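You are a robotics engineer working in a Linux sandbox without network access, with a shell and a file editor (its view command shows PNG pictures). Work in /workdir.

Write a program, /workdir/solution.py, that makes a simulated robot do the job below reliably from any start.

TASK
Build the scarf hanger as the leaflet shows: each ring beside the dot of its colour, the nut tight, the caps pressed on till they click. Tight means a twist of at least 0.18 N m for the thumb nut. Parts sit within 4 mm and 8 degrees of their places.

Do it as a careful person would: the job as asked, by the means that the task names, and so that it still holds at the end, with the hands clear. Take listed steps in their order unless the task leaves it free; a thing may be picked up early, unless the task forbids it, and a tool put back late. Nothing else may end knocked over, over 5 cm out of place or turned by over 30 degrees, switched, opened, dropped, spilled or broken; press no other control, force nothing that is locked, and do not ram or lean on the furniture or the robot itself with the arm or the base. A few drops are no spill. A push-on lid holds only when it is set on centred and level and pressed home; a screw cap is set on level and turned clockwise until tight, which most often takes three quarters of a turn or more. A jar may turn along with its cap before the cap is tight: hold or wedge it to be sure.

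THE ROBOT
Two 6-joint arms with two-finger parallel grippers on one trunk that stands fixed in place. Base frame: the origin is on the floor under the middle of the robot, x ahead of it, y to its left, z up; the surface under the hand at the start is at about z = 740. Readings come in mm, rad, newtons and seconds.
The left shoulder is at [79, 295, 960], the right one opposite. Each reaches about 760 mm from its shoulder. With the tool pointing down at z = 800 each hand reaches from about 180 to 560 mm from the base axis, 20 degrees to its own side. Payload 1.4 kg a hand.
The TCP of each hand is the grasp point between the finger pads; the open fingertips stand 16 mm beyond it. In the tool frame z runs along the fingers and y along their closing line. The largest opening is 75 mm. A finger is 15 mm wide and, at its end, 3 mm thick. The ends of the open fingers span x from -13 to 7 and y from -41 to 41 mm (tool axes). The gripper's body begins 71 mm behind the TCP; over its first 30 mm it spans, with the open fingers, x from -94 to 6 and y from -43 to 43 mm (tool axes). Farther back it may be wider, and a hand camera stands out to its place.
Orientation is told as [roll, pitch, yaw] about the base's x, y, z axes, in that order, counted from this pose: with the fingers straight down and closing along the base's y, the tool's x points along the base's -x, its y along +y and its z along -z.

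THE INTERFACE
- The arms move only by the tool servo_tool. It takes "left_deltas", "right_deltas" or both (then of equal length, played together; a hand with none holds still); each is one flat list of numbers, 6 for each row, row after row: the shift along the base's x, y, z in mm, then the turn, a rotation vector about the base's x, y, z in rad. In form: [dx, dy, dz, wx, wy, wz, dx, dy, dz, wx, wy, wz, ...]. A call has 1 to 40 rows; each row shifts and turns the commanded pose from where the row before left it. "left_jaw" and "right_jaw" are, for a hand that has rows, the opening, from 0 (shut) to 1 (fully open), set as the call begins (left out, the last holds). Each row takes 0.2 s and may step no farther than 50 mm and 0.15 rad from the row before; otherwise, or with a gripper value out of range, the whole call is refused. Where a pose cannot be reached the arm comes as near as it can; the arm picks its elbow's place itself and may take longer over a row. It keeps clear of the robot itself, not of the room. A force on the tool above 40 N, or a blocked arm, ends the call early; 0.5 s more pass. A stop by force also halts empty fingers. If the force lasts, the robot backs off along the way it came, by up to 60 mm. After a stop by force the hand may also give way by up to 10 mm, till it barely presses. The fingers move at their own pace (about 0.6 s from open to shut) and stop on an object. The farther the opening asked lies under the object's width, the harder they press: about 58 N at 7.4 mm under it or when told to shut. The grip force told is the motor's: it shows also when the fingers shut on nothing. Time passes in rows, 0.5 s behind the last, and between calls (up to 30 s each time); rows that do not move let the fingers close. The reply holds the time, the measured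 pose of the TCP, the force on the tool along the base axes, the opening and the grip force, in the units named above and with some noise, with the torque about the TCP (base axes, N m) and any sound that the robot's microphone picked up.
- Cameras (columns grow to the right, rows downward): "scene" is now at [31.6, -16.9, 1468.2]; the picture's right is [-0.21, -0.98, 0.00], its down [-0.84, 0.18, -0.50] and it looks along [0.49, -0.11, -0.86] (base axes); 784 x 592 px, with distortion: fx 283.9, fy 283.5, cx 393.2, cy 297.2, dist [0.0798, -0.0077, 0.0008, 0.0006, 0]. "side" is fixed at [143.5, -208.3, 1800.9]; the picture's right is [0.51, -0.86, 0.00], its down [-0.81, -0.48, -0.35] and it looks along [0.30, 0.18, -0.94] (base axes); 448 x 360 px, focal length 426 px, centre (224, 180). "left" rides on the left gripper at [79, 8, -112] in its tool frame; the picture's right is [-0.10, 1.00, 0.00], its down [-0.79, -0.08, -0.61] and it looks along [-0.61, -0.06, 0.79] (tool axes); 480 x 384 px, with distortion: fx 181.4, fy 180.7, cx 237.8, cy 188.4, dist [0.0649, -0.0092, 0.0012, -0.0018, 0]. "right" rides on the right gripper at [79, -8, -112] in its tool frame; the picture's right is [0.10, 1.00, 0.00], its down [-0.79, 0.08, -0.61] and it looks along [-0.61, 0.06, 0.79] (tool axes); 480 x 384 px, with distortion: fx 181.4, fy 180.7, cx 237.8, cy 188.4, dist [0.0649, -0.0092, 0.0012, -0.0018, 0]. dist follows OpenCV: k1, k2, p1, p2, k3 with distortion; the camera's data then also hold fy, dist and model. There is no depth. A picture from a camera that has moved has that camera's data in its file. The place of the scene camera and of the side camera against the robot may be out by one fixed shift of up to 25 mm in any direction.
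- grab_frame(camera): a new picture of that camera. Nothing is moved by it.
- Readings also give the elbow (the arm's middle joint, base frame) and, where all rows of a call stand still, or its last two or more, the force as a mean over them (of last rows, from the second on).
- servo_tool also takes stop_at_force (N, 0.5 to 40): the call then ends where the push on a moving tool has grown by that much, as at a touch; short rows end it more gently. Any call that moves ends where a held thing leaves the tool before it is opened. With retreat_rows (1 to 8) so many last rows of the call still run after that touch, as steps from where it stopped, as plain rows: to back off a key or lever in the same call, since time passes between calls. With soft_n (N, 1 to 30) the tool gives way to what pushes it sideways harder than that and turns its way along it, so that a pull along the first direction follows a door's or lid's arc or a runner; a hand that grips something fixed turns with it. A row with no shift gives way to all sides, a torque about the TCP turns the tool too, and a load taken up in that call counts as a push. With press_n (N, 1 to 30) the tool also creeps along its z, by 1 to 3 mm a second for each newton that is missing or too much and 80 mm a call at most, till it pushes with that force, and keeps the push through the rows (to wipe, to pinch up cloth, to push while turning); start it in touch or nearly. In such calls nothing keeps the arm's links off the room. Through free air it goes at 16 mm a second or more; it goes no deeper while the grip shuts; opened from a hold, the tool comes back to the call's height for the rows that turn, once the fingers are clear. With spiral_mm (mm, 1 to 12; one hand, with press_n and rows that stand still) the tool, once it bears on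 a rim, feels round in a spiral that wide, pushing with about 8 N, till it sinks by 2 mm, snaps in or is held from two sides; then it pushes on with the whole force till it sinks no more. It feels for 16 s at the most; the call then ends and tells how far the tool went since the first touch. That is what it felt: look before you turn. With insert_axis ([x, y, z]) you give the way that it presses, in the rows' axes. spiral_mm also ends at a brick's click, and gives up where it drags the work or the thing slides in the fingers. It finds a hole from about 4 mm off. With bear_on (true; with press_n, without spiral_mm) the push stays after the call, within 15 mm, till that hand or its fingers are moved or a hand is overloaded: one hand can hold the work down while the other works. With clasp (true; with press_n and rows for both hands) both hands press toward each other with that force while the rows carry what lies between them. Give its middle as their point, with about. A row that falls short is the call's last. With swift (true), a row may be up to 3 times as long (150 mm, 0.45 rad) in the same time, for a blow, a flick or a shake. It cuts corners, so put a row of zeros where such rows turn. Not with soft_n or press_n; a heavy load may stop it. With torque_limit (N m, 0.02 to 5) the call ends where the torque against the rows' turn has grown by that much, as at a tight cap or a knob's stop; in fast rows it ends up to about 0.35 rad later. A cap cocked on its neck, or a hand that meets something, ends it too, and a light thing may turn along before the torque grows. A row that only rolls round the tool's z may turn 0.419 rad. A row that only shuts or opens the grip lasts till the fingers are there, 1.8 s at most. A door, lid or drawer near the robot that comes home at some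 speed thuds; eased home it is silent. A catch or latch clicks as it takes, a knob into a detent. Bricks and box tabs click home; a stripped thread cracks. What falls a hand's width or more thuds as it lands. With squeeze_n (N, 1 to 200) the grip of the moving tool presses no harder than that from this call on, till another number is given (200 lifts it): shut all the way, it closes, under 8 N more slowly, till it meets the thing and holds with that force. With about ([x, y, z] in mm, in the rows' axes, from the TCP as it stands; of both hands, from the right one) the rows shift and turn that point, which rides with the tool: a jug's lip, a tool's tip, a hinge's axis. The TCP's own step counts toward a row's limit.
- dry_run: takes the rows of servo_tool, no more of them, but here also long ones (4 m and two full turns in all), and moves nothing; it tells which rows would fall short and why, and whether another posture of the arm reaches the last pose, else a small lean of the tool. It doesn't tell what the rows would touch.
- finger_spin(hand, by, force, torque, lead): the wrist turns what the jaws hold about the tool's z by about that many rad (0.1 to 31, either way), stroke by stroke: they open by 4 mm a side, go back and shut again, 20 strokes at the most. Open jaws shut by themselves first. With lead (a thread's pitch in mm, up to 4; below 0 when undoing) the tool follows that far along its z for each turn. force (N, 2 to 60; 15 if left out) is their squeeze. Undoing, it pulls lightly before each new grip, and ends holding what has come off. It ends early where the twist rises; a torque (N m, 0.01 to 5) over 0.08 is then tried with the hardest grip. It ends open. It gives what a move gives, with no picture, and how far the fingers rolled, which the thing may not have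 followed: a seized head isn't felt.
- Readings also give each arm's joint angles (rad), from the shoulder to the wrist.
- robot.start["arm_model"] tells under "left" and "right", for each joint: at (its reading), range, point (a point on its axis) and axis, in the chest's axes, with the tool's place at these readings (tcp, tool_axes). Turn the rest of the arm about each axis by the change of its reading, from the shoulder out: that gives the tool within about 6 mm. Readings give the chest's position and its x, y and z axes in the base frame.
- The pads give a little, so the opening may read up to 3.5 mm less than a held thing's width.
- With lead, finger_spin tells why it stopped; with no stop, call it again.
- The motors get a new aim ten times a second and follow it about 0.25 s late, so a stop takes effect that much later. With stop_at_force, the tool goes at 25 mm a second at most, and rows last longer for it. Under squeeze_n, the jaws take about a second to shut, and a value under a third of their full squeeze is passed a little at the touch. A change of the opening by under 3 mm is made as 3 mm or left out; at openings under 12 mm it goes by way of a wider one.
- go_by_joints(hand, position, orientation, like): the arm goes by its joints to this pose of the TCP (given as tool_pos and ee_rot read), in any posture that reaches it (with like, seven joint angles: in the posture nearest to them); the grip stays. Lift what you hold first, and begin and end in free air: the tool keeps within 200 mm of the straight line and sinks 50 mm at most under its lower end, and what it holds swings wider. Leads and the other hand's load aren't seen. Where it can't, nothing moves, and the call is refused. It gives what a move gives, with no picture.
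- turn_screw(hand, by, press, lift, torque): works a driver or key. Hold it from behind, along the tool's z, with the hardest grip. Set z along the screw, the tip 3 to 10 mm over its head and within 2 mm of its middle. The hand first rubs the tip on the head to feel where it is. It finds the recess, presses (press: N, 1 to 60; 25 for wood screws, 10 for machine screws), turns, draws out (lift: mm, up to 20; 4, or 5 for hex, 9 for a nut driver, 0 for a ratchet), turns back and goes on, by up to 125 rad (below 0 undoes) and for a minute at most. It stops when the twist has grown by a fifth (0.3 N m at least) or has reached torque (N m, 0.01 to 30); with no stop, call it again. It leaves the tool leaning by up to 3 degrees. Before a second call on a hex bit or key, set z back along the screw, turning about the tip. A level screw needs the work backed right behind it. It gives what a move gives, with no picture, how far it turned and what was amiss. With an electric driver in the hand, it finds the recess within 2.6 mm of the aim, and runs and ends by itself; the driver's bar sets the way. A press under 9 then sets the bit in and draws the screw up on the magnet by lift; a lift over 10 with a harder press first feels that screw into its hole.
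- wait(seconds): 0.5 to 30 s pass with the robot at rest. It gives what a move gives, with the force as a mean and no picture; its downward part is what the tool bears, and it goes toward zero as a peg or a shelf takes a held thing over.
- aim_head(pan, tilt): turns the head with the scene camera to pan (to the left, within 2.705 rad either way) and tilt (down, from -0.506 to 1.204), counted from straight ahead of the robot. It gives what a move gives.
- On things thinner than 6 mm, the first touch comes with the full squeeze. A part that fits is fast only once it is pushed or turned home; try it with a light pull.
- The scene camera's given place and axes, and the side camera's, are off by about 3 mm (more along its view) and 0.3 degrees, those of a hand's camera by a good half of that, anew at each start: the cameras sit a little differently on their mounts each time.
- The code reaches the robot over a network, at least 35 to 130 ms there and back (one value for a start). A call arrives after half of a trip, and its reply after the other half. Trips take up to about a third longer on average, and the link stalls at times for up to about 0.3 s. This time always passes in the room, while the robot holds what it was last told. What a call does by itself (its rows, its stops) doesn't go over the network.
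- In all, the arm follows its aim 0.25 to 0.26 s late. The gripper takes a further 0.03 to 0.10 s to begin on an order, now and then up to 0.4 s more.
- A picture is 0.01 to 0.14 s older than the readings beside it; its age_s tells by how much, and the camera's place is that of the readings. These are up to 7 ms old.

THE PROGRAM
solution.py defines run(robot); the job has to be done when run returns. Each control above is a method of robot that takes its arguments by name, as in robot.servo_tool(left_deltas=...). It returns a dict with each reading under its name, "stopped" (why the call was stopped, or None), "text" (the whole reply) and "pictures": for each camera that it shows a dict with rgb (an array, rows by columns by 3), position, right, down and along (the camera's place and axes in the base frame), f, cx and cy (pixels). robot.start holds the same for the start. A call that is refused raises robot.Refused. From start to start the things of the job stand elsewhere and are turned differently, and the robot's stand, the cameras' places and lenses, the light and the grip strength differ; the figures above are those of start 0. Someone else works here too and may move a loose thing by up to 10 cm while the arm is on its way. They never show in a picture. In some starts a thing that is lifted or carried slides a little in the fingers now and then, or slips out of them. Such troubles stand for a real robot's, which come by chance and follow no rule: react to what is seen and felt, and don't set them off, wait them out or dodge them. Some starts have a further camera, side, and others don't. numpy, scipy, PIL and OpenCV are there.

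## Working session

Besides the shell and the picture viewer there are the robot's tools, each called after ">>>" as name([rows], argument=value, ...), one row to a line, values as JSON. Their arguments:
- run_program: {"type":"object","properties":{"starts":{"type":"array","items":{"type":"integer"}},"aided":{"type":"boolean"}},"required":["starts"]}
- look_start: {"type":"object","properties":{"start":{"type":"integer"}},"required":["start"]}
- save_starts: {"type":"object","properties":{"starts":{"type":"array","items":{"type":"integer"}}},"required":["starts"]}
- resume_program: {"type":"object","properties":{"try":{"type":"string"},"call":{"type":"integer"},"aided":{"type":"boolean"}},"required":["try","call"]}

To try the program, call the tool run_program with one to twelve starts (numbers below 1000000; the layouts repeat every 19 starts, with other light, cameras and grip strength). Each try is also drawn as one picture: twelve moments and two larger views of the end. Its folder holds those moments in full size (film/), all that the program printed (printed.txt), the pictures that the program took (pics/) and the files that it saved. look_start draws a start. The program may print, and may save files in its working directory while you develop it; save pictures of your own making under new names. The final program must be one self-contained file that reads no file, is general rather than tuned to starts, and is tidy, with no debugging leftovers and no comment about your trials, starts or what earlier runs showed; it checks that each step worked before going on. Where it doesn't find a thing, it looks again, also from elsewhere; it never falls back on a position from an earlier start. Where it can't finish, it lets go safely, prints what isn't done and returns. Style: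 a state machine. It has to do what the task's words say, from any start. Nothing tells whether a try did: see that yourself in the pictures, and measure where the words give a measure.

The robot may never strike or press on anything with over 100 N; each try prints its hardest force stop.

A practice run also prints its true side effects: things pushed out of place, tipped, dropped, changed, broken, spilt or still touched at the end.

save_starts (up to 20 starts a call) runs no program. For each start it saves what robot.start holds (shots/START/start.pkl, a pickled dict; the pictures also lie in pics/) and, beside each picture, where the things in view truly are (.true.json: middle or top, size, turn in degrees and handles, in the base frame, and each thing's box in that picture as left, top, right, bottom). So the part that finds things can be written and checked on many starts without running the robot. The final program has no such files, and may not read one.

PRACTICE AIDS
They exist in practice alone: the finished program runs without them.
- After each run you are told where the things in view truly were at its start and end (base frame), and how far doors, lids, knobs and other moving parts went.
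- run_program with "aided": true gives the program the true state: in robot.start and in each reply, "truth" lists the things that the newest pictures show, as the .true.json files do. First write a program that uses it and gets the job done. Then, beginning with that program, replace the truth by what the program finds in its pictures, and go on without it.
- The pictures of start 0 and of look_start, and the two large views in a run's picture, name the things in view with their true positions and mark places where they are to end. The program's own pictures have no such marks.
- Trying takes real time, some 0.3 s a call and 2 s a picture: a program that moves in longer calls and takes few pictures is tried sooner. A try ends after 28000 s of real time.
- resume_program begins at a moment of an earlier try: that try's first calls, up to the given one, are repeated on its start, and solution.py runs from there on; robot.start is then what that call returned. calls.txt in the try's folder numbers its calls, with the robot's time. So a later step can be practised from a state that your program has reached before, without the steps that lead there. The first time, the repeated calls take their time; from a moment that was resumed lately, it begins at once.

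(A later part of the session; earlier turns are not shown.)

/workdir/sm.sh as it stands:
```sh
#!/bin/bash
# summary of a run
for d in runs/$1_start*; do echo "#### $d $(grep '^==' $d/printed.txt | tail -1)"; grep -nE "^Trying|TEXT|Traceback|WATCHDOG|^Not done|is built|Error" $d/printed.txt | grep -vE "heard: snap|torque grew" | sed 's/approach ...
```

```bash
cd /workdir && cat src/e_bench.py src/d_arm.py
```

```text
# ---------------------------------------------------------------- the bench

TIGHT, ROOMY, WIDE = -8, 8, 34
NO_LOAD = np.zeros((0, 3))
CRUISE_HEIGHT = 48.0


class Obstacles:
    """The heights above the table that the hands and what they hold must stay over."""
    LOW, STEP = np.array([-200.0, -1100.0]), 2.0

    def __init__(self, heights=None):
        self.heights = np.zeros((650, 1100), np.float32) if heights is None else heights.copy()

    def add(self, corners, height, margin):
        corners = (corners[:, None, :2] + disc_points((0, 0), margin + 1, 8)).reshape(-1, 2)
        cells = np.round((corners - self.LOW) / self.STEP).astype(np.int32)[:, ::-1]
        mask = cv2.fillConvexPoly(np.zeros(self.heights.shape, np.uint8), cv2.convexHull(cells), 1)
        np.maximum(self.heights, height, out=self.heights, where=mask > 0)

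    def add_thing(self, kind, T, margin=2.5):
        for piece in kind.pieces:
            self.add(carry(T, np.c_[piece, np.zeros(len(piece))]), T[2, 3] - TABLE + kind.height + 1.5, margin)

    def clear(self, points):
        """Whether all points of each set are in free air."""
        cells = np.round((points[..., :2] - self.LOW) / self.STEP).astype(int)
        heights = self.heights[cells[..., 0].clip(0, 649), cells[..., 1].clip(0, 1099)]
        return (points[..., 2] - TABLE >= heights).all(-1)

    def allow(self, arm, stances, width, load=NO_LOAD, room=0.0):
        """Which stances the arm can take without touching anything; load is in the tool's frame."""
        tools = tool_at(stances)
        joints = arm.calibration.joints_for(tools)
        allowed = (joint_room(joints) > room) & (np.abs(stances[..., 3]) < 3.05)
        joints, hand = joints[allowed], np.vstack([*fingers(width), PALM])
        bare_tools, ends = forward(arm.hand, joints)
        ends = ends + (tools[allowed] - bare_tools)[:, None, :3, 3]
        wrists = pose(turn(2, joints[:, 0]) @ turn(1, joints[:, 1:4].sum(1)), ends[:, 3])
        forearms = (ends[:, 1:2] + 2 * ends[:, 2:3]) / 3 + [[0, -45, 0], [0, 45, 0], [0, 0, -45]]
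        points = np.concatenate([carry(tools[allowed], np.vstack([hand, load])), carry(wrists, WRIST), forearms], 1)
        allowed[allowed] = self.clear(points) & (body_room(arm.hand, carry(bare_tools, hand)) > 100 * room)
        return allowed


def between(a, b, count):
    return a[..., None, :] + (b - a)[..., None, :] * np.linspace(0, 1, count + 1)[1:, None]


def slide(start, goal, count=12):
    """Poses on the straight way from one pose to another."""
    return nudged(start, np.linspace(0, 1, count)[:, None] * gap(goal, start))


def bar_apart(A, B):
    """About how far the ends of the bar lie apart in two poses."""
    return norm(gap(A, B) * [1, 1, 0, 0, 0, 200], axis=-1)


def effort(a, b):
    return norm((b - a) * [1, 1, 1, 150, 200], axis=-1)


class Part:
    """A part that lies loose."""

    def __init__(self, kind, pose):
        self.kind, self.pose = kind, pose

    @property
    def place(self):
        return carry(self.pose, [self.kind.middle])[0, :2]


class Seat:
    """Where a part belongs, in the bar's frame; how high over that it meets the tip of its pin; and how
    far below that tip it is surely on the pin."""

    def __init__(self, kind, x, y, z, lift):
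        self.kind, self.pose, self.lift = kind, flat(x, y, 0, z), lift
        self.sure_depth = 3.0 if kind in (NUT, CAP) else 0.4 * lift
        self.filled = self.checked = self.done = False


def seats_in_order(colours):
    return ([Seat(HOOK, 0, STUD_Y, 0, STUD_TOP - TAB_FOOT), Seat(DISC, 0, STUD_Y, BAR_TOP, STUD_TOP - BAR_TOP),
             Seat(NUT, 0, STUD_Y, BAR_TOP + DISC_TOP, STUD_TOP - BAR_TOP - DISC_TOP)]
            + [Seat(RINGS[colour], x, PEG_Y, 0, PEG_TOP - TAB_FOOT) for x, colour in zip(PEG_XS, colours)]
            + [Seat(CAP, x, PEG_Y, BAR_TOP, PEG_TOP - BAR_TOP) for x in PEG_XS])


class Bench:
    """Where everything stands, in the frame that the scene camera gives."""

    def __init__(self, bar, colours, low, high, leaflet):
        self.bar, self.low, self.high, self.leaflet = bar, low, high, leaflet
        self.bar_outline, self.seats, self.parts = dotted_bar(colours), seats_in_order(colours), []
        self.fixed = {slack: self.furniture(16 + slack) for slack in (TIGHT, 0, ROOMY, WIDE)}
        x, y = np.meshgrid(np.arange(low[0], high[0], 7), np.arange(low[1], high[1], 7))
        self.bare = np.stack([x.ravel(), y.ravel(), np.full(x.size, TABLE)], -1)

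    def furniture(self, margin):
        fixed = Obstacles()
        fixed.add(box_points(self.high[0], 1200, -1200, 1200), 2000, margin)
        fixed.add(box_points(0, 1200, self.high[1] + 110, 1200), 100, margin)
        fixed.add(box_points(0, 1200, -1200, self.low[1] - 150), 100, margin)
        for rise in np.linspace(0, LEAFLET_HEIGHT, 12):
            back = LEAFLET_HEIGHT * LEAFLET_LEAN + 4 if rise else LEAFLET_DEPTH
            slab = box_points(-LEAFLET_WIDTH / 2, LEAFLET_WIDTH / 2, rise * LEAFLET_LEAN, back)
            fixed.add(carry(self.leaflet, np.c_[slab, np.zeros(4)]), rise + margin + 10, margin)
        return fixed

    def seated(self):
        return [(seat.kind, self.bar @ seat.pose) for seat in self.seats if seat.filled]

    def things(self, without=None):
        return self.seated() + [(part.kind, part.pose) for part in self.parts if part is not without]

    def reserved(self, site):
        """The room that the hanger needs on the table: at its site, and for the bar's way there."""
        zone = Obstacles()
        for seat in self.seats:
            if not seat.filled and not seat.kind.is_round:
                zone.add_thing(seat.kind, site @ seat.pose, 12)
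        for x in () if self.seats[2].done else (-185, 185):
            zone.add(carry(site, np.c_[box_points(x - 10, x + 10, -52, 14), np.zeros(4)]), BAR_TOP, 6)
        for T in slide(self.bar, site) if site is not self.bar else []:
            for kind, seat in [(BAR, np.eye(4))] + [(seat.kind, seat.pose) for seat in self.seats if seat.filled]:
                zone.add_thing(kind, T @ seat, 12)
        return zone

    def obstacles(self, without=None, slack=0):
        """What is in the way, with so much slack beyond the usual margins."""
        obstacles = Obstacles(self.fixed[slack].heights)
        if without is not BAR:
            obstacles.add_thing(BAR, self.bar, 1.0 + slack / 4)
            for x, y, top in [(x, PEG_Y, PEG_TOP) for x in PEG_XS] + [(0, STUD_Y, STUD_TOP)]:
                obstacles.add(carry(self.bar, [[x, y, 0]]), top + 1.5, 3)
        for kind, T in self.things(without):
            obstacles.add_thing(kind, T, 2.5 + slack / 4)
        return obstacles

    def fit_bar(self, view, held=()):
        """The bar's fit in a view, near its known pose and leaving out what parts cover."""
        hidden = view.hidden.copy()
        for kind, T in self.things() + list(held):
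            hide_thing(view, kind, T, 2)
        fit = best_fit(view, self.bar_outline, self.bar, np.array([3, 3, 1.5, 0.005, 0.005, 0.015]), 2)
        if fit.share < 0.65:
            wider = seek_bar(view, self.bar_outline, self.bar, np.array([10, 10, 1, 0.003, 0.003, 0.06]))
            fit = max(fit, wider, key=lambda fit: fit.count)
        note("bar", fit, view)
        view.hidden = hidden
        return fit

    def hide_leaflet(self, view):
        for low, high in zip(np.linspace(-0.5, 0.5, 5), np.linspace(-0.25, 0.5, 4)):
            x, y = np.meshgrid(np.linspace(low, high, 4) * LEAFLET_WIDTH, np.linspace(0, LEAFLET_HEIGHT, 8))
            view.hide(carry(self.leaflet @ LEAFLET_UPRIGHT, np.c_[x.ravel(), y.ravel(), np.zeros(x.size)]))

    def prepared(self, view):
        self.hide_leaflet(view)
        view.balance(self.bare)
        return view

    def overhang(self, points):
        """How far each set of points reaches beyond the table's edges."""
        return np.maximum(self.low - points[..., :2], points[..., :2] - self.high).max((-1, -2))

    def route(self, arm, obstacles, goal, width, load):
        """Stances that lead to the goal: up, across by way of up to two others, and down. A load stays
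        over the table."""
        here = arm.stance
        ends = np.array([here, goal])
        if effort(here, goal) > 40:
            lifted = at_height(ends, np.maximum(ends[:, 2], CRUISE_HEIGHT))
            ends = np.where(obstacles.allow(arm, lifted, width, load, room=-0.03)[:, None], lifted, ends)
        first, last = ends

        def passable(a, b):
            stances = between(*np.broadcast_arrays(a, b), int(effort(a, b).max() / 14) + 2)[..., :-1, :]
            free = obstacles.allow(arm, stances, width, load, room=-0.03)
            if len(load):
                free &= stances[..., 0] > min(self.low[0] + 15, first[0] - 1, last[0] - 1)
            return free.all(-1)

        def detour(height):
            low, high = ends.min(0) - (180, 80, 0, 0.4, 0.2), ends.max(0) + (20, 80, 0, 0.4, 0.2)
            vias = np.random.default_rng(int(abs(height))).uniform(low, high, (400, 5))
            vias[:, 2] = np.maximum(vias[:, 2], height)
            vias = vias[obstacles.allow(arm, vias, width, load, room=0.05)][:120]
            if len(vias):
                pairs = itertools.product(vias[passable(first, vias)], vias[passable(vias, last)])
                a, b = np.array(list(pairs)).reshape(-1, 2, 5).swapaxes(0, 1)
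                for some in np.array_split(np.argsort(effort(first, a) + effort(a, b) + effort(b, last))[:400], 10):
                    for k in some[passable(a[some], b[some])] if len(some) else ():
                        return [a[k], b[k]]

        corners = [last] if passable(first[None], last)[0] else None
        for height in (last[2], last[2] + 40, last[2] + 120):
            corners = corners or detour(height)
        if corners:
            corners = [here, first, first, *corners, last, goal]
            return np.vstack([between(a, b, int(effort(a, b) / 20) + 1) for a, b in itertools.pairwise(corners)])


# ---------------------------------------------------------------- the arms

FIRM_PUSH = 30.0


class Calibration:
    """What lies between an arm's readings and its true pose: joint offsets, a shift of the base,
    sag under its own weight, and the seat of the camera on the hand."""
    SPREAD = np.r_[[0.012] * 3, [0.04] * 3, [20.0, 20.0, 8.0], [0.004, 0.004, 0.006], [2.0] * 3, [0.004] * 3]
    SAG = np.array([0.005, 0.002, 0.004])

    def __init__(self, hand, mount):
        self.hand, self.mount = hand, mount
        self.values = np.zeros(len(self.SPREAD))
        self.sightings, self.done = [], False

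    def true_tool(self, reading):
        joints = inverse(self.hand, reading)
        reached, ends = forward(self.hand, joints)
        out = norm(ends[..., :2] - ARM_BASE[self.hand][:2], axis=-1)
        levers = (out[..., 3:].mean(-1, keepdims=True) - out[..., :3]) / [300, 200, 50]
        joints = joints + self.values[:6]
        joints[..., 1:4] += (self.values[9:12] + self.SAG) * levers
        T = forward(self.hand, joints)[0]
        T[..., :3, 3] += self.values[6:9] + (reading - reached)[..., :3, 3]
        return T

    def reading_for(self, tool):
        reading = tool
        for _ in range(6):
            reading = nudged(reading, gap(tool, self.true_tool(reading)))
        return reading

    def joints_for(self, tools):
        """About the joint readings at which the tool truly has these poses."""
        return inverse(self.hand, tools - pose(np.zeros((3, 3)), self.values[6:9])) - self.values[:6]

    def camera(self):
        """The camera's pose in the tool's frame."""
        return self.mount @ nudged(np.eye(4), self.values[12:])

    def add(self, reading, view, fit, bar):
        """Learns from a view of the bar, whose pose is known, and of the wide open fingers."""
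        weak = np.diag([1e-4] * 3 + [1.0] * 3 + [Fit.SWELL ** -2])
        doubt = inv(fit.information + weak)[:6, :6] + np.diag([0.3] * 3 + [0.0015] * 3) ** 2
        tool = self.true_tool(reading)
        points = carry(tool, np.vstack([FINGER_EDGE, FINGER_EDGE * MIRROR]))
        normals = np.vstack([FINGER_EDGE_NORMALS, FINGER_EDGE_NORMALS * MIRROR]) @ tool[:3, :3].T
        reach = 2.5 if len(self.sightings) > 1 else 6
        _, offsets, strength, slopes = find_edges(view, points, normals, np.tile(DARKER, (len(points), 1)), reach)
        clear = strength > 0.1
        finger_slopes = slopes @ view.pose[:3, :3] * clear[:, None]
        finger_places = (finger_slopes * carry(inv(view.pose), points)).sum(1) + offsets * clear
        self.sightings.append((reading, inv(view.pose) @ fit.pose, bar, np.linalg.cholesky(inv(doubt)).T,
                               finger_slopes, finger_places))
        misses = self.solve()
        note("calib", misses, fit.count, fit.share)
        if misses.max() > 12:
            del self.sightings[misses.argmax()]
            self.values = np.zeros(len(self.SPREAD))
            if self.sightings:
                self.solve()

    def solve(self):
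        """Fits the values to all sightings, and tells how badly each agrees."""
        readings, seen, bars, weights, finger_slopes, finger_places = map(np.array, zip(*self.sightings))

        def bar_misses():
            return np.einsum("nij,nj->ni", weights, gap(self.true_tool(readings) @ self.camera() @ seen, bars))

        def misses(scaled):
            self.values = scaled * self.SPREAD
            edge = carry(inv(self.camera()), np.vstack([FINGER_EDGE, FINGER_EDGE * MIRROR]))
            finger_misses = ((finger_slopes * edge).sum(-1) - finger_places).ravel() / 0.5
            return np.r_[bar_misses().ravel(), finger_misses / (1 + finger_misses ** 2) ** 0.3, scaled]

        misses(least_squares(misses, self.values / self.SPREAD, max_nfev=30).x)
        return norm(bar_misses(), axis=1)


class Arm:
    """One arm, moved by true poses."""
    ROW, GRAIN = np.array([40.0, 0.14]), np.array([0.1] * 3 + [0.001] * 3)
    RUN_UP = np.array([0.012, 0, 0, 0, 0.014, 0.014])

    def __init__(self, robot, hand):
        self.robot, self.hand, self.peer, self.clicks = robot, hand, None, 0
        self.read(robot.start)
        self.command = self.reading
        self.lens = View(robot.start["pictures"][hand])
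        self.calibration = Calibration(hand, inv(self.reading) @ self.lens.pose)

    def read(self, reply):
        self.reply = reply
        turned = Rotation.from_euler("xyz", reply[self.hand + "_ee_rot"]).as_matrix()
        self.reading = pose(turned @ TOOL_DOWN, reply[self.hand + "_tool_pos"])
        self.width = reply[self.hand + "_grip_width"]
        self.clicks += bool(re.search("heard.*(click|snap)", reply["text"]))

    @property
    def tool(self):
        return self.calibration.true_tool(self.reading)

    @property
    def stance(self):
        return stance_of(self.tool)

    @property
    def push(self):
        """How hard the tool bears down."""
        return self.reply.get(self.hand + "_mean force", self.reply[self.hand + "_ft_force"])[2]

    @property
    def twist(self):
        """How hard the tool turns clockwise, seen from above."""
        return self.reply[self.hand + "_torque"][2]

    def servo(self, commands=(), rest=1, width=None, pace=1.0, **options):
        """Runs through the commanded poses and rests for some rows. Tells why it was stopped, if it was."""
        rows = []
        for command in commands:
            step = gap(command, self.command)
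            for left in range(int(np.max([norm(step[:3]), norm(step[3:])] / (pace * self.ROW))) + 1, 0, -1):
                rows.append(np.round(gap(command, self.command) / left / self.GRAIN) * self.GRAIN)
                self.command = nudged(self.command, rows[-1])
        rows += [np.zeros(6)] * rest
        if width is not None:
            options[self.hand + "_jaw"] = float(np.clip(width / WIDE_OPEN, 0, 1))
        for first in range(0, len(rows), 40):
            options[self.hand + "_deltas"] = np.ravel(rows[first:first + 40]).tolist()
            reply = self.robot.servo_tool(**options)
            self.read(reply)
            self.peer.read(reply)
            if reply["stopped"]:
                self.peer.command = self.peer.reading
            if reply["stopped"] or "out of reach" in reply["text"]:
                self.command = self.reading
                break
        return self.reply["stopped"]

    def move(self, tools, **options):
        """Goes through free air. The joints that gravity does not load have play, so they always arrive
        from the same side."""
        *way, goal = self.calibration.reading_for(np.array(tools))
        run_up = forward(self.hand, inverse(self.hand, goal) + self.RUN_UP)[0]
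        if self.servo(way + [run_up] * 3 + [goal], **options):
            raise Trouble(f"the {self.hand} arm was stopped: {self.reply['stopped']}")
        lag = gap(self.command, self.reading)
        note("  lag", lag[:3], np.degrees(lag[3:]))
        if norm(lag[:3]) > 8 or norm(lag[3:]) > 0.035:
            self.command = self.reading

    def shift(self, step, **options):
        """Moves on by a small true step from where the tool is."""
        goal = self.calibration.reading_for(nudged(self.tool, step))
        return self.servo([nudged(self.command, gap(goal, self.reading))], **options)

    def rise(self, height, pace=0.25, **options):
        return self.shift([0, 0, height, 0, 0, 0], pace=pace, **options)

    def approach(self, tool, heights):
        """Sinks toward a pose by stages, making up at each for what friction has held back."""
        self.move([raised(tool, heights[0])])
        for height in heights[1:]:
            self.shift(gap(raised(tool, height), self.tool) * [0.9, 0.9, 1, 0.5, 0.5, 0.5], pace=0.12)
        if norm(gap(tool, self.tool)[:2]) > 5:
            raise Trouble(f"the {self.hand} hand does not get to its place")

    def touch_down(self, expected):
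        """Sinks until something holds the tool up, about so far below. Tells the tool's height there."""
        self.rise(-expected - 3, pace=0.08, rest=2)
        for _ in range(7):
            before = self.tool[2, 3]
            self.rise(-2, rest=2)
            note("  touch", self.stance[2], self.push)
            if before - self.tool[2, 3] < 0.7:
                return self.tool[2, 3]
        raise Trouble(f"the {self.hand} hand met nothing below it")

    def press_home(self):
        """Bears down ever harder until there is a click. Tells whether there was one."""
        clicks = self.clicks
        for _ in range(14):
            stopped = self.rise(-5, pace=0.08, rest=2)
            note("  press", self.stance[2], self.push, self.reading[2, 3] - self.command[2, 3])
            if self.clicks > clicks or stopped or self.push > FIRM_PUSH:
                break
        return self.clicks > clicks

    def rise_to(self, z):
        """Comes up to a height from touching down, when the command lies some way below."""
        for _ in range(6):
            if z - self.tool[2, 3] < 0.6:
                break
            self.withdraw(max(z - self.tool[2, 3], 1.5))

    def withdraw(self, height):
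        """Rises so far, however hard it has been pressing."""
        self.rise(height + max(self.reading[2, 3] - self.command[2, 3] - 2, 0))

    def turn_about(self, place, angles, **options):
        """Turns the commanded pose to and fro about the vertical through a place."""
        axis, tool = flat(*place[:2]), self.calibration.true_tool(self.command)
        angles = np.concatenate([np.linspace(a, b, int(abs(b - a) / 0.12) + 2)[1:] for a, b in zip([0, *angles], angles)])
        return self.servo(self.calibration.reading_for(axis @ flat(0, 0, angles, 0) @ inv(axis) @ tool), **options)

    def rub(self, shift, radius):
        """Slides sideways by a shift, then round in a spiral of a radius and back, bearing down a little more."""
        spiral = np.linspace(0, radius, 29)[1:, None] * turn(2, np.linspace(0, 6 * np.pi, 28))[:, :2, 0]
        way = np.r_[np.linspace((0, 0), shift, 6)[1:], shift + spiral, np.linspace(shift + spiral[-1], shift, 4)[1:]]
        steps = np.c_[way, np.linspace(0, -1.5, len(way)), np.zeros((len(way), 3))]
        return self.servo(nudged(self.command, steps), rest=2)

    def masked(self, view, tool, width):
        """The view as if taken from a tool pose, with the hand itself hidden."""
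        view.pose = tool @ self.calibration.camera()
        view.hidden[:] = 0
        for finger in fingers(width):
            view.hide(carry(tool, finger + (0, 0, 2)), margin=3)
        view.hide(carry(tool, BODY), margin=8)
        return view

    def look(self):
        return self.masked(View(self.robot.grab_frame(camera=self.hand)["pictures"][self.hand]), self.tool, self.width)
```

```bash
cd /workdir && cat devtail.py xa.py build.py; ./sm.sh 030 8 140; ls runs/030_start60 runs/030_start60/film
```

```text
# ======== DEV
import pickle, time, base64, zlib, traceback
np.set_printoptions(precision=2, suppress=True, linewidth=190)
_N=[0];QUIET={'  touch','cand','  lag','bar','  stage','ringcheck'}
def checkpoint(b):
    if b.bench: save_state(b)
    print('==',getattr(b.robot,'n',0)+getattr(b.robot,'base',0),b.state.name,'%.0fs'%b.arms[0].reply['time'],'real %.0f'%(time.time()-_T0))
_T0=time.time()
def overlay(view, fits, tag, k=2):
    im=cv2.resize(np.clip(view.rgb[...,::-1]*110,0,255).astype(np.uint8),None,fx=k,fy=k,interpolation=cv2.INTER_CUBIC)
    im[cv2.resize(view.hidden,None,fx=k,fy=k,interpolation=cv2.INTER_NEAREST)>0,0]+=20
    for f in fits:
        P,_=silhouette(f._outline,f.pose,view.pose[:3,3])
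        for u,a,s in zip(view.project(P),f.agree,f.seen):
            if s: cv2.circle(im,tuple(np.round((u+.5)*k-.5).astype(int).tolist()),0,(0,255,0) if a else (0,0,255),-1)
    _N[0]+=1;cv2.imwrite('o%03d_%s.jpg'%(_N[0],tag.replace(' ','_')),im,[1,92,cv2.IMWRITE_JPEG_SAMPLING_FACTOR,cv2.IMWRITE_JPEG_SAMPLING_FACTOR_444])
_fi=Fit.__init__
def _fi2(self,view,outline,*a,**k):
    self._outline=outline;_fi(self,view,outline,*a,**k)
Fit.__init__=_fi2
def fs(f): return 'n%d/%.2f p%s r%s sw%.2f'%(f.count,f.share,f.pose[:3,3],np.degrees(Rotation.from_matrix(f.pose[:3,:3]).as_euler('xyz')),f.swell)
def note(tag,*a):
    fits=[x for x in a if isinstance(x,Fit)];views=[x for x in a if isinstance(x,View)]
    if tag not in QUIET: print(tag,*[fs(x) if isinstance(x,Fit) else ('%.2f'%x if isinstance(x,float) else x) for x in a if not isinstance(x,View)])
    if views and tag!='cand': overlay(views[0],fits,tag)

KINDS={k.name:k for k in [HOOK,DISC,NUT,CAP,BAR,*RINGS.values()]}
class _P(pickle.Pickler):
    def persistent_id(s,o):
        if isinstance(o,Kind): return o.name
        if isinstance(o,State): return '@s'+o.name
        if o is s.robot: return '@robot'
        if isinstance(o,type) and o.__module__==__name__: return '@c'+o.__name__
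        if isinstance(o,type(note)) and o.__module__==__name__: return '@c'+o.__name__
    def reducer_override(s,o):
        if type(o).__module__==__name__ and not isinstance(o,type): return _new,(type(o),),o.__dict__
        return NotImplemented
def _new(c): return object.__new__(c)
class _U(pickle.Unpickler):
    def persistent_load(s,i): return s.robot if i=='@robot' else State[i[2:]] if i[:2]=='@s' else globals()[i[2:]] if i[:2]=='@c' else KINDS[i]
def save_state(b,name=None):
    n=getattr(b.robot,'n',0)+getattr(b.robot,'base',0)
    with open(name or 's%d.pkl'%n,'wb') as f:
        p=_P(f);p.robot=b.robot;fx=b.bench.fixed;b.bench.fixed=None;p.dump((n,{k:v for k,v in b.__dict__.items() if not callable(v)}));b.bench.fixed=fx

def load_state(robot,name):
    u=_U(open(name,'rb'));u.robot=robot;n,d=u.load();robot.base=n;b=_new(Builder);b.__dict__.update(d)
    b.bench.fixed={m:b.bench.furniture(16+m) for m in (-8,0,8,34)};return b
def tr(a,name):
    return [(t['centre'],t.get('yaw')) for t in a.reply.get('truth',[]) if t['name']==name]
LIMIT=[1800,4200]
class Recorder:
    def __init__(s,robot):
        s.robot=robot;s.start=robot.start;s.Refused=robot.Refused;s.base=0;s.t0=time.time();s.f=open('calls.pkl','wb');pickle.dump(dict(robot.start),s.f);s.n=0
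    def __getattr__(s,name):
        def call(**k):
            if s.n>LIMIT[0] or time.time()-s.t0>LIMIT[1]: print('WATCHDOG');raise SystemExit
            r=getattr(s.robot,name)(**k);s.n+=1;pickle.dump((name,k,dict(r)),s.f);s.f.flush()
            for l in r['text'].split('\n'):
                if not l.startswith(('time','left_','right_','left j','right j','chest','head pan','taken','truth')): print('  TEXT',s.n+s.base,l[:160])
            return r
        return call
class Replay:
    class Refused(Exception): pass
    def __init__(s,path,skip=0):
        s.f=open(path,'rb');s.start=pickle.load(s.f);s.n=0;s.base=0
        for _ in range(skip): pickle.load(s.f)
    def __getattr__(s,name):
        def call(**k):
            n,kk,r=pickle.load(s.f);s.n+=1
            if n!=name: raise EOFError('diverged at %d %s %s'%(s.n,n,name))
            return r
        return call
def run(robot):
    try: Builder(Recorder(robot)).run()
    except Exception: traceback.print_exc(file=__import__('sys').stdout)
    print('-'*2000)
import sys,glob
s=''.join(open(f).read() for f in sorted(glob.glob('/workdir/src/*.py')))
s+=open('/workdir/devtail.py').read()
for f in sys.argv[1:]: s+=open(f).read()
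open('/workdir/solution.py','w').write(s);compile(s,'solution.py','exec')
#### runs/030_start57 == 1800 LAY 3322s real 2130
163:Trying to put the part on its pin: the hook has slid in the fingers.
190:Trying to put the part on its pin: the hook has slid in the fingers.
938:WATCHDOG
#### runs/030_start58 == 731 FINISH 1379s real 1109
593:The hanger is built.
#### runs/030_start59 == 854 FINISH 1652s real 1324
124:Trying to put the part on its pin: the clamp disc has slid in the fingers.
460:Trying to put the part on its pin: the purple ring has slid in the fingers.
677:The hanger is built.
#### runs/030_start60 == 634 FINISH 1325s real 1030
289:Trying to put the part on its pin: the bar is not where it was.
307:Trying to put the part on its pin: the bar is not where it was.
335:  TEXT 507 right hand out of reach, row 3 (row 3: joint 4 at its end (1 is at the shoulder); short by 4.0 mm and 0.0 rad)
340:  TEXT 509 right hand out of reach, row 3 (row 3: the arm can't take that pose from this posture; short by 10.0 mm and 0.0 rad)
380:Trying to slide the bar to where there is room: the bar is not where it was.
382:  TEXT 626 heard: thud
383:  TEXT 626 stopped in row 5 (right hand): the held thing left the tool; the commanded pose is now the measured one
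385:  TEXT 627 heard: thud
#### runs/030_start61 == 764 FINISH 1383s real 1140
681:The hanger is built.
#### runs/030_start63 == 769 FINISH 1691s real 1337
140:Trying to put the part on its pin: the clamp disc has slid in the fingers.
409:Trying to choose the next step: no hand can bring the orange ring to its place.
418:Trying to choose the next step: no hand can bring the orange ring to its place.
503:Not done: orange ring, green ring, blue ring, purple ring, cap, cap, cap, cap, cap.
#### runs/030_start65 == 1085 FINISH 2158s real 1603
349:Trying to set the part down on the table: something lies under the blue ring.
362:Trying to set the part down on the table: something lies under the blue ring.
483:Trying to set the part down on the table: something lies under the purple ring.
496:Trying to set the part down on the table: something lies under the purple ring.
748:The hanger is built.
#### runs/030_start68 == 968 FINISH 1720s real 1384
451:Trying to put the part on its pin: the purple ring has slid in the fingers.
811:The hanger is built.
#### runs/030_start69 == 897 FINISH 1729s real 1318
667:The hanger is built.
#### runs/030_start71 == 762 FINISH 1430s real 1150
27:Trying to take a part: the cap is not where it was.
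82:Trying to see that the part sits in its seat: the hook does not sit in its seat.
646:The hanger is built.
#### runs/030_start72 == 873 FINISH 1659s real 1305
696:The hanger is built.
#### runs/030_start75 == 927 FINISH 1764s real 1348
112:Trying to put the part on its pin: the clamp disc has slid in the fingers.
694:The hanger is built.
runs/030_start60:
calls.pkl
calls.txt
film
film.png
o001_bar.jpg
o002_survey.jpg
o003_bar.jpg
o004_bar.jpg
o005_bar.jpg
o006_bar.jpg
o007_bar.jpg
o008_bar.jpg
o009_bar.jpg
o010_bar.jpg
o011_bar.jpg
o012_bar.jpg
o013_bar.jpg
o014_bar.jpg
o015_bar.jpg
o016_bar.jpg
o017_bar.jpg
o018_bar.jpg
o019_bar.jpg
o020_bar.jpg
o021_bar.jpg
o022_bar.jpg
o023_bar.jpg
o024_survey.jpg
o025_pick.jpg
o026_grip.jpg
o027_grip.jpg
o028_bar.jpg
o029_grip.jpg
o030_bar.jpg
o031_grip.jpg
o032_bar.jpg
o033_grip.jpg
o034_bar.jpg
o035_grip.jpg
o036_bar.jpg
o037_grip.jpg
o038_bar.jpg
o039_grip.jpg
o040_bar.jpg
o041_bar.jpg
o042_SEATED.jpg
o043_bar.jpg
o044_survey.jpg
o045_pick.jpg
o046_grip.jpg
o047_bar.jpg
o048_survey.jpg
o049_pick.jpg
o050_grip.jpg
o051_grip.jpg
o052_bar.jpg
o053_grip.jpg
o054_bar.jpg
o055_grip.jpg
o056_bar.jpg
o057_grip.jpg
o058_bar.jpg
o059_grip.jpg
o060_bar.jpg
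o061_grip.jpg
o062_bar.jpg
o063_grip.jpg
o064_bar.jpg
o065_grip.jpg
o066_bar.jpg
o067_grip.jpg
o068_bar.jpg
o069_bar.jpg
o070_SEATED.jpg
o071_bar.jpg
o072_survey.jpg
o073_pick.jpg
o074_grip.jpg
o075_grip.jpg
o076_bar.jpg
o077_grip.jpg
o078_bar.jpg
o079_grip.jpg
o080_bar.jpg
o081_grip.jpg
o082_bar.jpg
o083_grip.jpg
o084_bar.jpg
o085_bar.jpg
o086_SEATED.jpg
o087_bar.jpg
o088_survey.jpg
o089_bar.jpg
o090_bar.jpg
o091_bar.jpg
o092_bar.jpg
o093_bar.jpg
o094_bar.jpg
o095_bar.jpg
o096_bar.jpg
o097_bar.jpg
o098_bar.jpg
o099_bar.jpg
o100_bar.jpg
o101_bar.jpg
o102_bar.jpg
o103_bar.jpg
o104_SEATED.jpg
o105_bar.jpg
o106_survey.jpg
o107_pick.jpg
o108_grip.jpg
o109_bar.jpg
o110_survey.jpg
o111_pick.jpg
o112_grip.jpg
o113_grip.jpg
o114_bar.jpg
o115_grip.jpg
o116_bar.jpg
o117_grip.jpg
o118_bar.jpg
o119_grip.jpg
o120_bar.jpg
o121_grip.jpg
o122_bar.jpg
o123_grip.jpg
o124_bar.jpg
o125_bar.jpg
o126_SEATED.jpg
o127_bar.jpg
o128_survey.jpg
o129_pick.jpg
o130_grip.jpg
o131_bar.jpg
o132_survey.jpg
o133_pick.jpg
o134_grip.jpg
o135_grip.jpg
o136_bar.jpg
o137_grip.jpg
o138_bar.jpg
o139_grip.jpg
o140_bar.jpg
o141_grip.jpg
o142_bar.jpg
o143_grip.jpg
o144_bar.jpg
o145_bar.jpg
o146_SEATED.jpg
o147_bar.jpg
o148_survey.jpg
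o149_pick.jpg
o150_grip.jpg
o151_grip.jpg
o152_bar.jpg
o153_grip.jpg
o154_bar.jpg
o155_bar.jpg
o156_survey.jpg
o157_pick.jpg
o158_grip.jpg
o159_grip.jpg
o160_bar.jpg
o161_grip.jpg
o162_bar.jpg
o163_bar.jpg
o164_survey.jpg
o165_pick.jpg
o166_grip.jpg
o167_grip.jpg
o168_bar.jpg
o169_grip.jpg
o170_bar.jpg
o171_grip.jpg
o172_bar.jpg
o173_grip.jpg
o174_bar.jpg
o175_grip.jpg
o176_bar.jpg
o177_grip.jpg
o178_bar.jpg
o179_bar.jpg
o180_survey.jpg
o181_pick.jpg
o182_grip.jpg
o183_bar.jpg
o184_survey.jpg
o185_pick.jpg
o186_grip.jpg
o187_bar.jpg
o188_survey.jpg
o189_pick.jpg
o190_grip.jpg
o191_bar.jpg
o192_survey.jpg
o193_bar.jpg
o194_bar.jpg
o195_bar.jpg
o196_bar.jpg
o197_bar.jpg
o198_bar.jpg
o199_bar.jpg
o200_bar.jpg
o201_bar.jpg
o202_bar.jpg
pics
printed.txt
s111.pkl
s117.pkl
s120.pkl
s134.pkl
s157.pkl
s158.pkl
s161.pkl
s173.pkl
s186.pkl
s187.pkl
s190.pkl
s22.pkl
s291.pkl
s295.pkl
s310.pkl
s321.pkl
s323.pkl
s338.pkl
s357.pkl
s358.pkl
s360.pkl
s375.pkl
s384.pkl
s386.pkl
s39.pkl
s4.pkl
s400.pkl
s417.pkl
s418.pkl
s420.pkl
s434.pkl
s438.pkl
s439.pkl
s448.pkl
s450.pkl
s464.pkl
s468.pkl
s469.pkl
s478.pkl
s480.pkl
s493.pkl
s5.pkl
s508.pkl
s509.pkl
s519.pkl
s521.pkl
s538.pkl
s549.pkl
s551.pkl
s569.pkl
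s577.pkl
s579.pkl
s59.pkl
s596.pkl
s604.pkl
s606.pkl
s62.pkl
s624.pkl
s626.pkl
s628.pkl
s629.pkl
s630.pkl
s631.pkl
s632.pkl
s633.pkl
s634.pkl
s75.pkl
s94.pkl
s95.pkl
s97.pkl
solution.py

runs/030_start60/film:
00_0s.png
01_75s.png
02_148s.png
03_283s.png
04_416s.png
05_709s.png
06_815s.png
07_976s.png
08_1100s.png
09_1327s.png
10_1332s.png
11_1336s.png
```

```bash
cd /workdir && grep -nE "^==|^Trying|HOP|survey|site|ringcheck|SEATED|^Not|slide" runs/030_start60/printed.txt | cut -c1-170 | head -130
```

```text
1:== 0 EXPLORE 0s real 0
3:== 4 SURVEY 8s real 9
4:survey n196/0.68 p[505.19 -37.17 738.99] r[ -0.39  -0.47 113.22] sw-0.10 ['ho', 'cl', 'th', 'pi', 'or', 'gr', 'bl', 'pu', 'ca', 'ca', 'ca', 'ca', 'ca']
5:== 5 PLAN 8s real 16
6:== 5 CALIBRATE 8s real 16
14:== 22 PLAN 60s real 54
15:== 22 CALIBRATE 60s real 54
23:== 39 PLAN 110s real 101
24:site 9.27 [-50.     0.     0.     0.     0.    -0.41]
25:== 39 SLIDE 110s real 133
28:slide [-50.12   0.     0.     0.     0.    -0.42]
29:slide [-5.89  2.53  0.    0.    0.   -0.03]
30:slide [-0.74  0.21  0.    0.    0.   -0.01]
31:== 59 SURVEY 155s real 157
32:survey n183/0.64 p[456.12 -37.11 738.25] r[-0.19 -0.07 90.09] sw-0.06 ['ho', 'cl', 'th', 'pi', 'or', 'gr', 'bl', 'pu', 'ca', 'ca', 'ca', 'ca', 'ca']
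33:== 62 PLAN 165s real 164
34:HOP hook left [15.88 86.92 -0.7   7.8 ] 0.00 [506.84 323.65] [437.55 -37.06] True 3.00
35:== 62 PICK 165s real 166
40:== 75 MOUNT 188s real 178
66:== 94 INSPECT 222s real 208
67:SEATED hook n62/0.69 p[436.52 -39.24 740.39] r[ 1.43  3.05 90.94] sw-0.01 [ 0.08 -0.45 -1.19  0.02  0.05  0.  ]
68:== 95 SURVEY 222s real 209
69:survey n174/0.64 p[455.17 -37.47 738.11] r[-0.24 -0.02 90.06] sw-0.04 ['cl', 'th', 'pi', 'or', 'gr', 'bl', 'pu', 'ca', 'ca', 'ca', 'ca', 'ca']
70:== 97 PLAN 230s real 216
71:HOP clamp disc left [ 0.   0.  -0.1 36. ] 24.00 [642.3  287.63] [ 392.81 -138.26] False 2.55
72:== 97 PICK 230s real 217
77:== 111 LAY 256s real 229
78:== 117 SURVEY 272s real 239
79:survey n179/0.66 p[455.17 -37.57 738.12] r[-0.34  0.   90.05] sw-0.07 ['cl', 'th', 'pi', 'or', 'gr', 'bl', 'pu', 'ca', 'ca', 'ca', 'ca', 'ca']
80:== 120 PLAN 283s real 248
81:HOP clamp disc right [ 0.    0.    1.78 36.  ] 0.00 [ 393.71 -136.96] [436.53 -37.49] True 1.00
82:== 120 PICK 283s real 248
87:== 134 MOUNT 307s real 262
118:== 157 INSPECT 332s real 289
119:SEATED clamp disc n48/0.75 p[436.17 -36.83 751.54] r[-0.29 -0.53 90.68] sw0.07 [-0.   -0.17 -0.47 -0.01 -0.01 -0.  ]
120:== 158 SURVEY 332s real 290
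121:survey n184/0.69 p[455.27 -37.93 737.94] r[-0.3  -0.07 90.12] sw-0.07 ['th', 'pi', 'or', 'gr', 'bl', 'pu', 'ca', 'ca', 'ca', 'ca', 'ca']
122:== 161 PLAN 342s real 297
123:HOP thumb nut left [ 0.   0.   4.5 28. ] 0.00 [589.15 256.94] [436.52 -37.86] True 1.16
124:== 161 PICK 342s real 297
129:== 173 MOUNT 364s real 309
147:== 186 INSPECT 382s real 326
148:SEATED thumb nut n92/0.88 p[438.18 -39.24 769.23] r[-0.45 -1.29 90.47] sw0.04 [ 0.77 -0.52  7.21 -0.01 -0.03 -0.  ]
149:== 187 SURVEY 382s real 327
150:survey n171/0.64 p[455.02 -38.18 738.35] r[-0.23  0.05 90.09] sw-0.06 ['pi', 'or', 'gr', 'bl', 'pu', 'ca', 'ca', 'ca', 'ca', 'ca']
151:== 190 PLAN 393s real 333
152:== 190 TIGHTEN 393s real 333
189:SEATED thumb nut n66/0.70 p[424.8  -34.24 764.73] r[-0.17 -1.68 83.75] sw-0.19 [-1.15 -1.01  3.35 -0.   -0.03 -0.  ]
190:== 291 SURVEY 690s real 556
191:survey n163/0.61 p[442.87 -35.35 737.37] r[-0.38 -0.13 83.26] sw-0.09 ['pi', 'or', 'gr', 'bl', 'pu', 'ca', 'ca', 'ca', 'ca', 'ca']
192:== 295 PLAN 708s real 565
193:site 1.34 [0. 0. 0. 0. 0. 0.]
194:HOP pink ring right [  0.   -69.4   -3.14   6.  ] 24.00 [ 609.48 -456.52] [ 497.42 -382.31] False 2.57
195:== 295 PICK 708s real 566
200:== 310 LAY 734s real 578
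201:== 321 SURVEY 753s real 589
202:survey n172/0.64 p[442.59 -35.34 737.9 ] r[-0.26 -0.17 83.28] sw-0.09 ['pi', 'or', 'gr', 'bl', 'pu', 'ca', 'ca', 'ca', 'ca', 'ca']
203:== 323 PLAN 760s real 594
204:HOP pink ring right [ 22.43 -30.55  -1.05   6.  ] 0.00 [ 491.32 -373.13] [ 448.09 -193.1 ] True 1.02
205:== 323 PICK 760s real 594
210:== 338 MOUNT 784s real 605
232:== 357 INSPECT 807s real 626
233:SEATED pink ring n77/0.71 p[ 450.06 -194.11  738.91] r[ 0.67  0.71 83.4 ] sw-0.12 [-0.6  -0.37 -1.41  0.    0.01 -0.01]
234:== 358 SURVEY 807s real 627
235:survey n167/0.69 p[442.58 -35.38 737.75] r[-0.25 -0.1  83.23] sw-0.08 ['or', 'gr', 'bl', 'pu', 'ca', 'ca', 'ca', 'ca', 'ca']
236:== 360 PLAN 815s real 632
237:HOP orange ring right [ 25.02 -36.8    1.83   6.  ] 40.00 [ 708.07 -333.76] [ 390.76 -440.67] False 3.55
238:== 360 PICK 815s real 635
243:== 375 LAY 841s real 647
244:== 384 SURVEY 859s real 658
245:survey n163/0.68 p[442.53 -35.38 737.83] r[-0.23 -0.1  83.23] sw-0.08 ['or', 'gr', 'bl', 'pu', 'ca', 'ca', 'ca', 'ca', 'ca']
246:== 386 PLAN 866s real 662
247:HOP orange ring right [-22.43 -30.55  -2.09   6.  ] 0.00 [ 394.14 -434.28] [ 457.03 -115.69] True 1.03
248:== 386 PICK 866s real 663
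253:== 400 MOUNT 888s real 674
272:== 417 INSPECT 911s real 695
273:SEATED orange ring n75/0.70 p[ 458.42 -116.69  739.56] r[ 0.57  0.47 83.57] sw-0.12 [-0.8   0.16 -0.54  0.01  0.01 -0.  ]
274:== 418 SURVEY 911s real 695
275:survey n145/0.67 p[442.82 -35.39 737.28] r[-0.27 -0.13 83.22] sw-0.07 ['gr', 'bl', 'pu', 'ca', 'ca', 'ca', 'ca', 'ca']
276:== 420 PLAN 919s real 701
277:HOP green ring right [-25.02 -36.8   -1.83   6.  ] 8.00 [ 449.85 -298.97] [466.23 -38.22] True 1.62
278:== 420 PICK 919s real 701
283:== 434 MOUNT 942s real 712
289:Trying to put the part on its pin: the bar is not where it was.
290:== 438 RECOVER 950s real 721
291:== 439 LAY 952s real 722
292:== 448 SURVEY 970s real 734
293:survey n140/0.66 p[442.52 -35.65 737.73] r[-0.18  0.03 83.12] sw-0.05 ['gr', 'bl', 'pu', 'ca', 'ca', 'ca', 'ca', 'ca']
294:== 450 PLAN 976s real 739
295:HOP green ring right [-25.02 -36.8   -1.83   6.  ] 8.00 [ 448.08 -297.01] [466.17 -38.54] True 1.61
296:== 450 PICK 976s real 739
301:== 464 MOUNT 999s real 752
307:Trying to put the part on its pin: the bar is not where it was.
308:== 468 RECOVER 1007s real 760
309:== 469 LAY 1009s real 761
310:== 478 SURVEY 1027s real 772
311:survey n136/0.65 p[442.47 -35.83 737.65] r[-0.22 -0.07 83.13] sw-0.07 ['gr', 'bl', 'pu', 'ca', 'ca', 'ca', 'ca', 'ca']
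312:== 480 PLAN 1033s real 777
313:HOP green ring right [-25.02 -36.8   -1.83   6.  ] 8.00 [ 446.8  -295.62] [466.08 -38.71] True 1.73
314:== 480 PICK 1033s real 777
319:== 493 MOUNT 1055s real 789
338:Trying to put the part on its pin: the bar is not where it was.
339:== 508 RECOVER 1072s real 807
341:== 509 LAY 1074s real 808
342:== 519 SURVEY 1093s real 826
343:survey n127/0.69 p[ 442.47 -285.62  739.33] r[-0.13  0.07 18.69] sw-0.05 ['gr', 'bl', 'pu', 'ca', 'ca', 'ca', 'ca', 'ca']
344:== 521 PLAN 1100s real 835
345:site 8.89 [20.    0.    0.    0.    0.    1.24]
346:HOP green ring right [ 25.9  -43.5    1.57   6.  ] 0.00 [ 445.27 -303.22] [ 420.92 -118.35] False 1.41
347:== 521 PICK 1100s real 856
352:== 538 LAY 1140s real 876
353:== 549 SURVEY 1161s real 889
354:survey n148/0.76 p[ 442.45 -285.51  739.55] r[-0.15  0.19 18.61] sw-0.07 ['gr', 'bl', 'pu', 'ca', 'ca', 'ca', 'ca', 'ca']
355:== 551 PLAN 1169s real 894
356:HOP purple ring right [  6.7  -68.52   0.26   6.  ] 8.00 [ 615.88 -307.16] [511.65 -13.18] False 1.65
357:== 551 PICK 1169s real 899
362:== 569 LAY 1199s real 913
363:== 577 SURVEY 1215s real 923
364:survey n153/0.71 p[ 442.47 -285.5   739.56] r[-0.15  0.19 18.61] sw-0.07 ['gr', 'bl', 'pu', 'ca', 'ca', 'ca', 'ca', 'ca']
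365:== 579 PLAN 1223s real 928
366:HOP blue ring right [-25.02 -50.2   -4.45   6.  ] 0.00 [ 493.56 -490.26] [420.44 -29.05] False 1.92
367:== 579 PICK 1223s real 929
372:== 596 LAY 1250s real 942
373:== 604 SURVEY 1267s real 953
374:survey n155/0.72 p[ 442.44 -285.45  739.64] r[-0.16  0.17 18.63] sw-0.07 ['gr', 'bl', 'pu', 'ca', 'ca', 'ca', 'ca', 'ca']
375:== 606 PLAN 1276s real 958
376:== 606 SLIDE 1276s real 958
379:slide [16.9   2.89  0.    0.    0.    1.24]
380:Trying to slide the bar to where there is room: the bar is not where it was.
381:== 624 RECOVER 1312s real 988
```

```bash
cd /workdir && sed -n '283,342p' runs/030_start60/printed.txt | cut -c1-190; python3 mont.py 2>&1 | head -3; cat mont.py
```

```text
== 434 MOUNT 942s real 712
grip n57/0.66 p[489.58 121.97 762.05] r[ -0.84  -0.15 102.17] sw-0.19 [ 0.24  0.08 -0.02] 4.80
slid [-0.23  0.08  0.06] [ 0.23 -0.38  0.15]
sight [-3.81  0.67 21.56] [ 0.04 -0.85 -3.03]
grip n49/0.56 p[496.83  96.88 751.32] r[  1.28   0.21 102.29] sw-0.25 [-0.27 -0.01  0.11] 4.80
slid [ 0.02  0.07 -0.09] [0.13 0.07 0.04]
Trying to put the part on its pin: the bar is not where it was.
== 438 RECOVER 950s real 721
== 439 LAY 952s real 722
== 448 SURVEY 970s real 734
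survey n140/0.66 p[442.52 -35.65 737.73] r[-0.18  0.03 83.12] sw-0.05 ['gr', 'bl', 'pu', 'ca', 'ca', 'ca', 'ca', 'ca']
== 450 PLAN 976s real 739
HOP green ring right [-25.02 -36.8   -1.83   6.  ] 8.00 [ 448.08 -297.01] [466.17 -38.54] True 1.61
== 450 PICK 976s real 739
pick green ring n82/0.76 p[ 449.49 -301.98  739.44] r[-0.08  0.02  2.62] sw-0.19 [ 1.4  -4.97 -0.56]
low [-2.35  0.02] 2.50 0.29
shut 4.17 5.10
grip n54/0.61 p[240.88 487.72 740.35] r[ -0.08  -0.04 100.65] sw-0.17 [ 1.06 -0.24  0.06] 5.10
== 464 MOUNT 999s real 752
grip n62/0.70 p[487.73 122.49 759.  ] r[ -0.39   0.34 100.65] sw-0.14 [0.36 0.1  0.02] 5.10
slid [-0.36  0.1   0.03] [ 0.35 -0.51 -0.05]
sight [-5.25  0.52 18.6 ] [-0.4  -0.33 -4.75]
grip n46/0.52 p[501.09  85.73 757.82] r[  0.88  -0.63 100.69] sw-0.31 [-0.51 -0.15  0.28] 5.10
slid [ 0.11 -0.04 -0.32] [-0.    0.2  -0.05]
Trying to put the part on its pin: the bar is not where it was.
== 468 RECOVER 1007s real 760
== 469 LAY 1009s real 761
== 478 SURVEY 1027s real 772
survey n136/0.65 p[442.47 -35.83 737.65] r[-0.22 -0.07 83.13] sw-0.07 ['gr', 'bl', 'pu', 'ca', 'ca', 'ca', 'ca', 'ca']
== 480 PLAN 1033s real 777
HOP green ring right [-25.02 -36.8   -1.83   6.  ] 8.00 [ 446.8  -295.62] [466.08 -38.71] True 1.73
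== 480 PICK 1033s real 777
pick green ring n77/0.73 p[ 448.42 -300.62  739.61] r[-0.1   0.03  2.84] sw-0.18 [ 1.62 -5.   -0.39]
low [-0.61 -0.25] 1.61 0.44
shut 3.11 5.40
grip n67/0.78 p[239.11 487.59 740.46] r[-0.08 -0.05 98.08] sw-0.08 [ 0.19 -0.25  0.02] 5.40
== 493 MOUNT 1055s real 789
grip n58/0.67 p[485.61 122.04 763.18] r[ 0.12 -0.02 98.36] sw-0.18 [-0.09  0.03  0.27] 5.40
slid [ 0.05  0.03 -0.28] [-0.04  0.15 -0.28]
sight [-4.94  2.48 23.1 ] [ 0.04  0.12 -7.02]
grip n62/0.72 p[504.86  66.8  760.61] r[-0.98 -0.15 97.93] sw-0.13 [ 0.27 -0.03 -0.06] 5.40
slid [-0.21 -0.01 -0.19] [-0.04 -0.65  0.15]
sight [-5.25 -1.1  18.65] [ 0.04 -0.99 -0.45]
grip n66/0.77 p[507.78  68.35 756.72] r[-0.5   0.1  98.15] sw-0.13 [-0.02 -0.01  0.07] 5.40
slid [-0.2  -0.02 -0.26] [ 0.   -0.43 -0.08]
sight [-0.25  0.24 19.18] [-0.16 -0.48 -0.36]
grip n65/0.76 p[507.17  67.67 753.53] r[-0.79  0.21 97.97] sw-0.12 [ 0.23 -0.04 -0.12] 5.40
slid [-0.41 -0.06 -0.11] [ 0.09 -0.73  0.09]
sight [-6.83 -3.24 12.15] [-0.3  -0.76 -0.55]
grip n66/0.77 p[505.82  66.46 756.23] r[-0.12  0.68 98.1 ] sw-0.08 [-0.01  0.08  0.1 ] 5.40
slid [-0.41  0.01 -0.21] [ 0.21 -0.69 -0.05]
sight [-11.55  -6.1   14.38] [-0.69 -0.04 -0.47]
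  TEXT 507 right hand out of reach, approached as far as the arm can: row 3 (row 3: joint 4 at its end (1 is at the shoulder); short by 4.0 mm and 0.0 rad)
grip n55/0.64 p[501.01  63.   744.08] r[ 2.8   1.83 98.25] sw-0.18 [-0.44 -0.08  0.13] 5.40
slid [ 0.02 -0.07 -0.38] [ 0.19  0.13 -0.19]
Trying to put the part on its pin: the bar is not where it was.
== 508 RECOVER 1072s real 807
  TEXT 509 right hand out of reach, approached as far as the arm can: row 3 (row 3: the arm can't take that pose from this posture; short by 10.0 mm and 0.0 rad)
== 509 LAY 1074s real 808
== 519 SURVEY 1093s real 826
Traceback (most recent call last):
  File "/workdir/mont.py", line 14, in <module>
    cols=int(sys.argv[1]);scale=float(sys.argv[2]);crop=None;f=sys.argv[3:]
import cv2,sys,numpy as np
def mont(files,out,cols=3,scale=1.0,crop=None):
    ims=[]
    for f in files:
        im=cv2.imread(f) if isinstance(f,str) else f
        if crop: im=im[crop[1]:crop[3],crop[0]:crop[2]]
        im=cv2.resize(im,None,fx=scale,fy=scale,interpolation=cv2.INTER_CUBIC)
        if ims and im.shape!=ims[0].shape: im=cv2.resize(im,ims[0].shape[1::-1])
        if isinstance(f,str): cv2.putText(im,f.split('/')[-1][:-4],(3,14),0,0.5,(0,255,255),1)
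        ims.append(im)
    while len(ims)%cols: ims.append(np.zeros_like(ims[0]))
    cv2.imwrite(out,np.vstack([np.hstack(ims[i:i+cols]) for i in range(0,len(ims),cols)]))
if __name__=='__main__':
    cols=int(sys.argv[1]);scale=float(sys.argv[2]);crop=None;f=sys.argv[3:]
    if ',' in f[0]: crop=[int(x) for x in f[0].split(',')];f=f[1:]
    mont(f,'tmp/a.png',cols,scale,crop)
```

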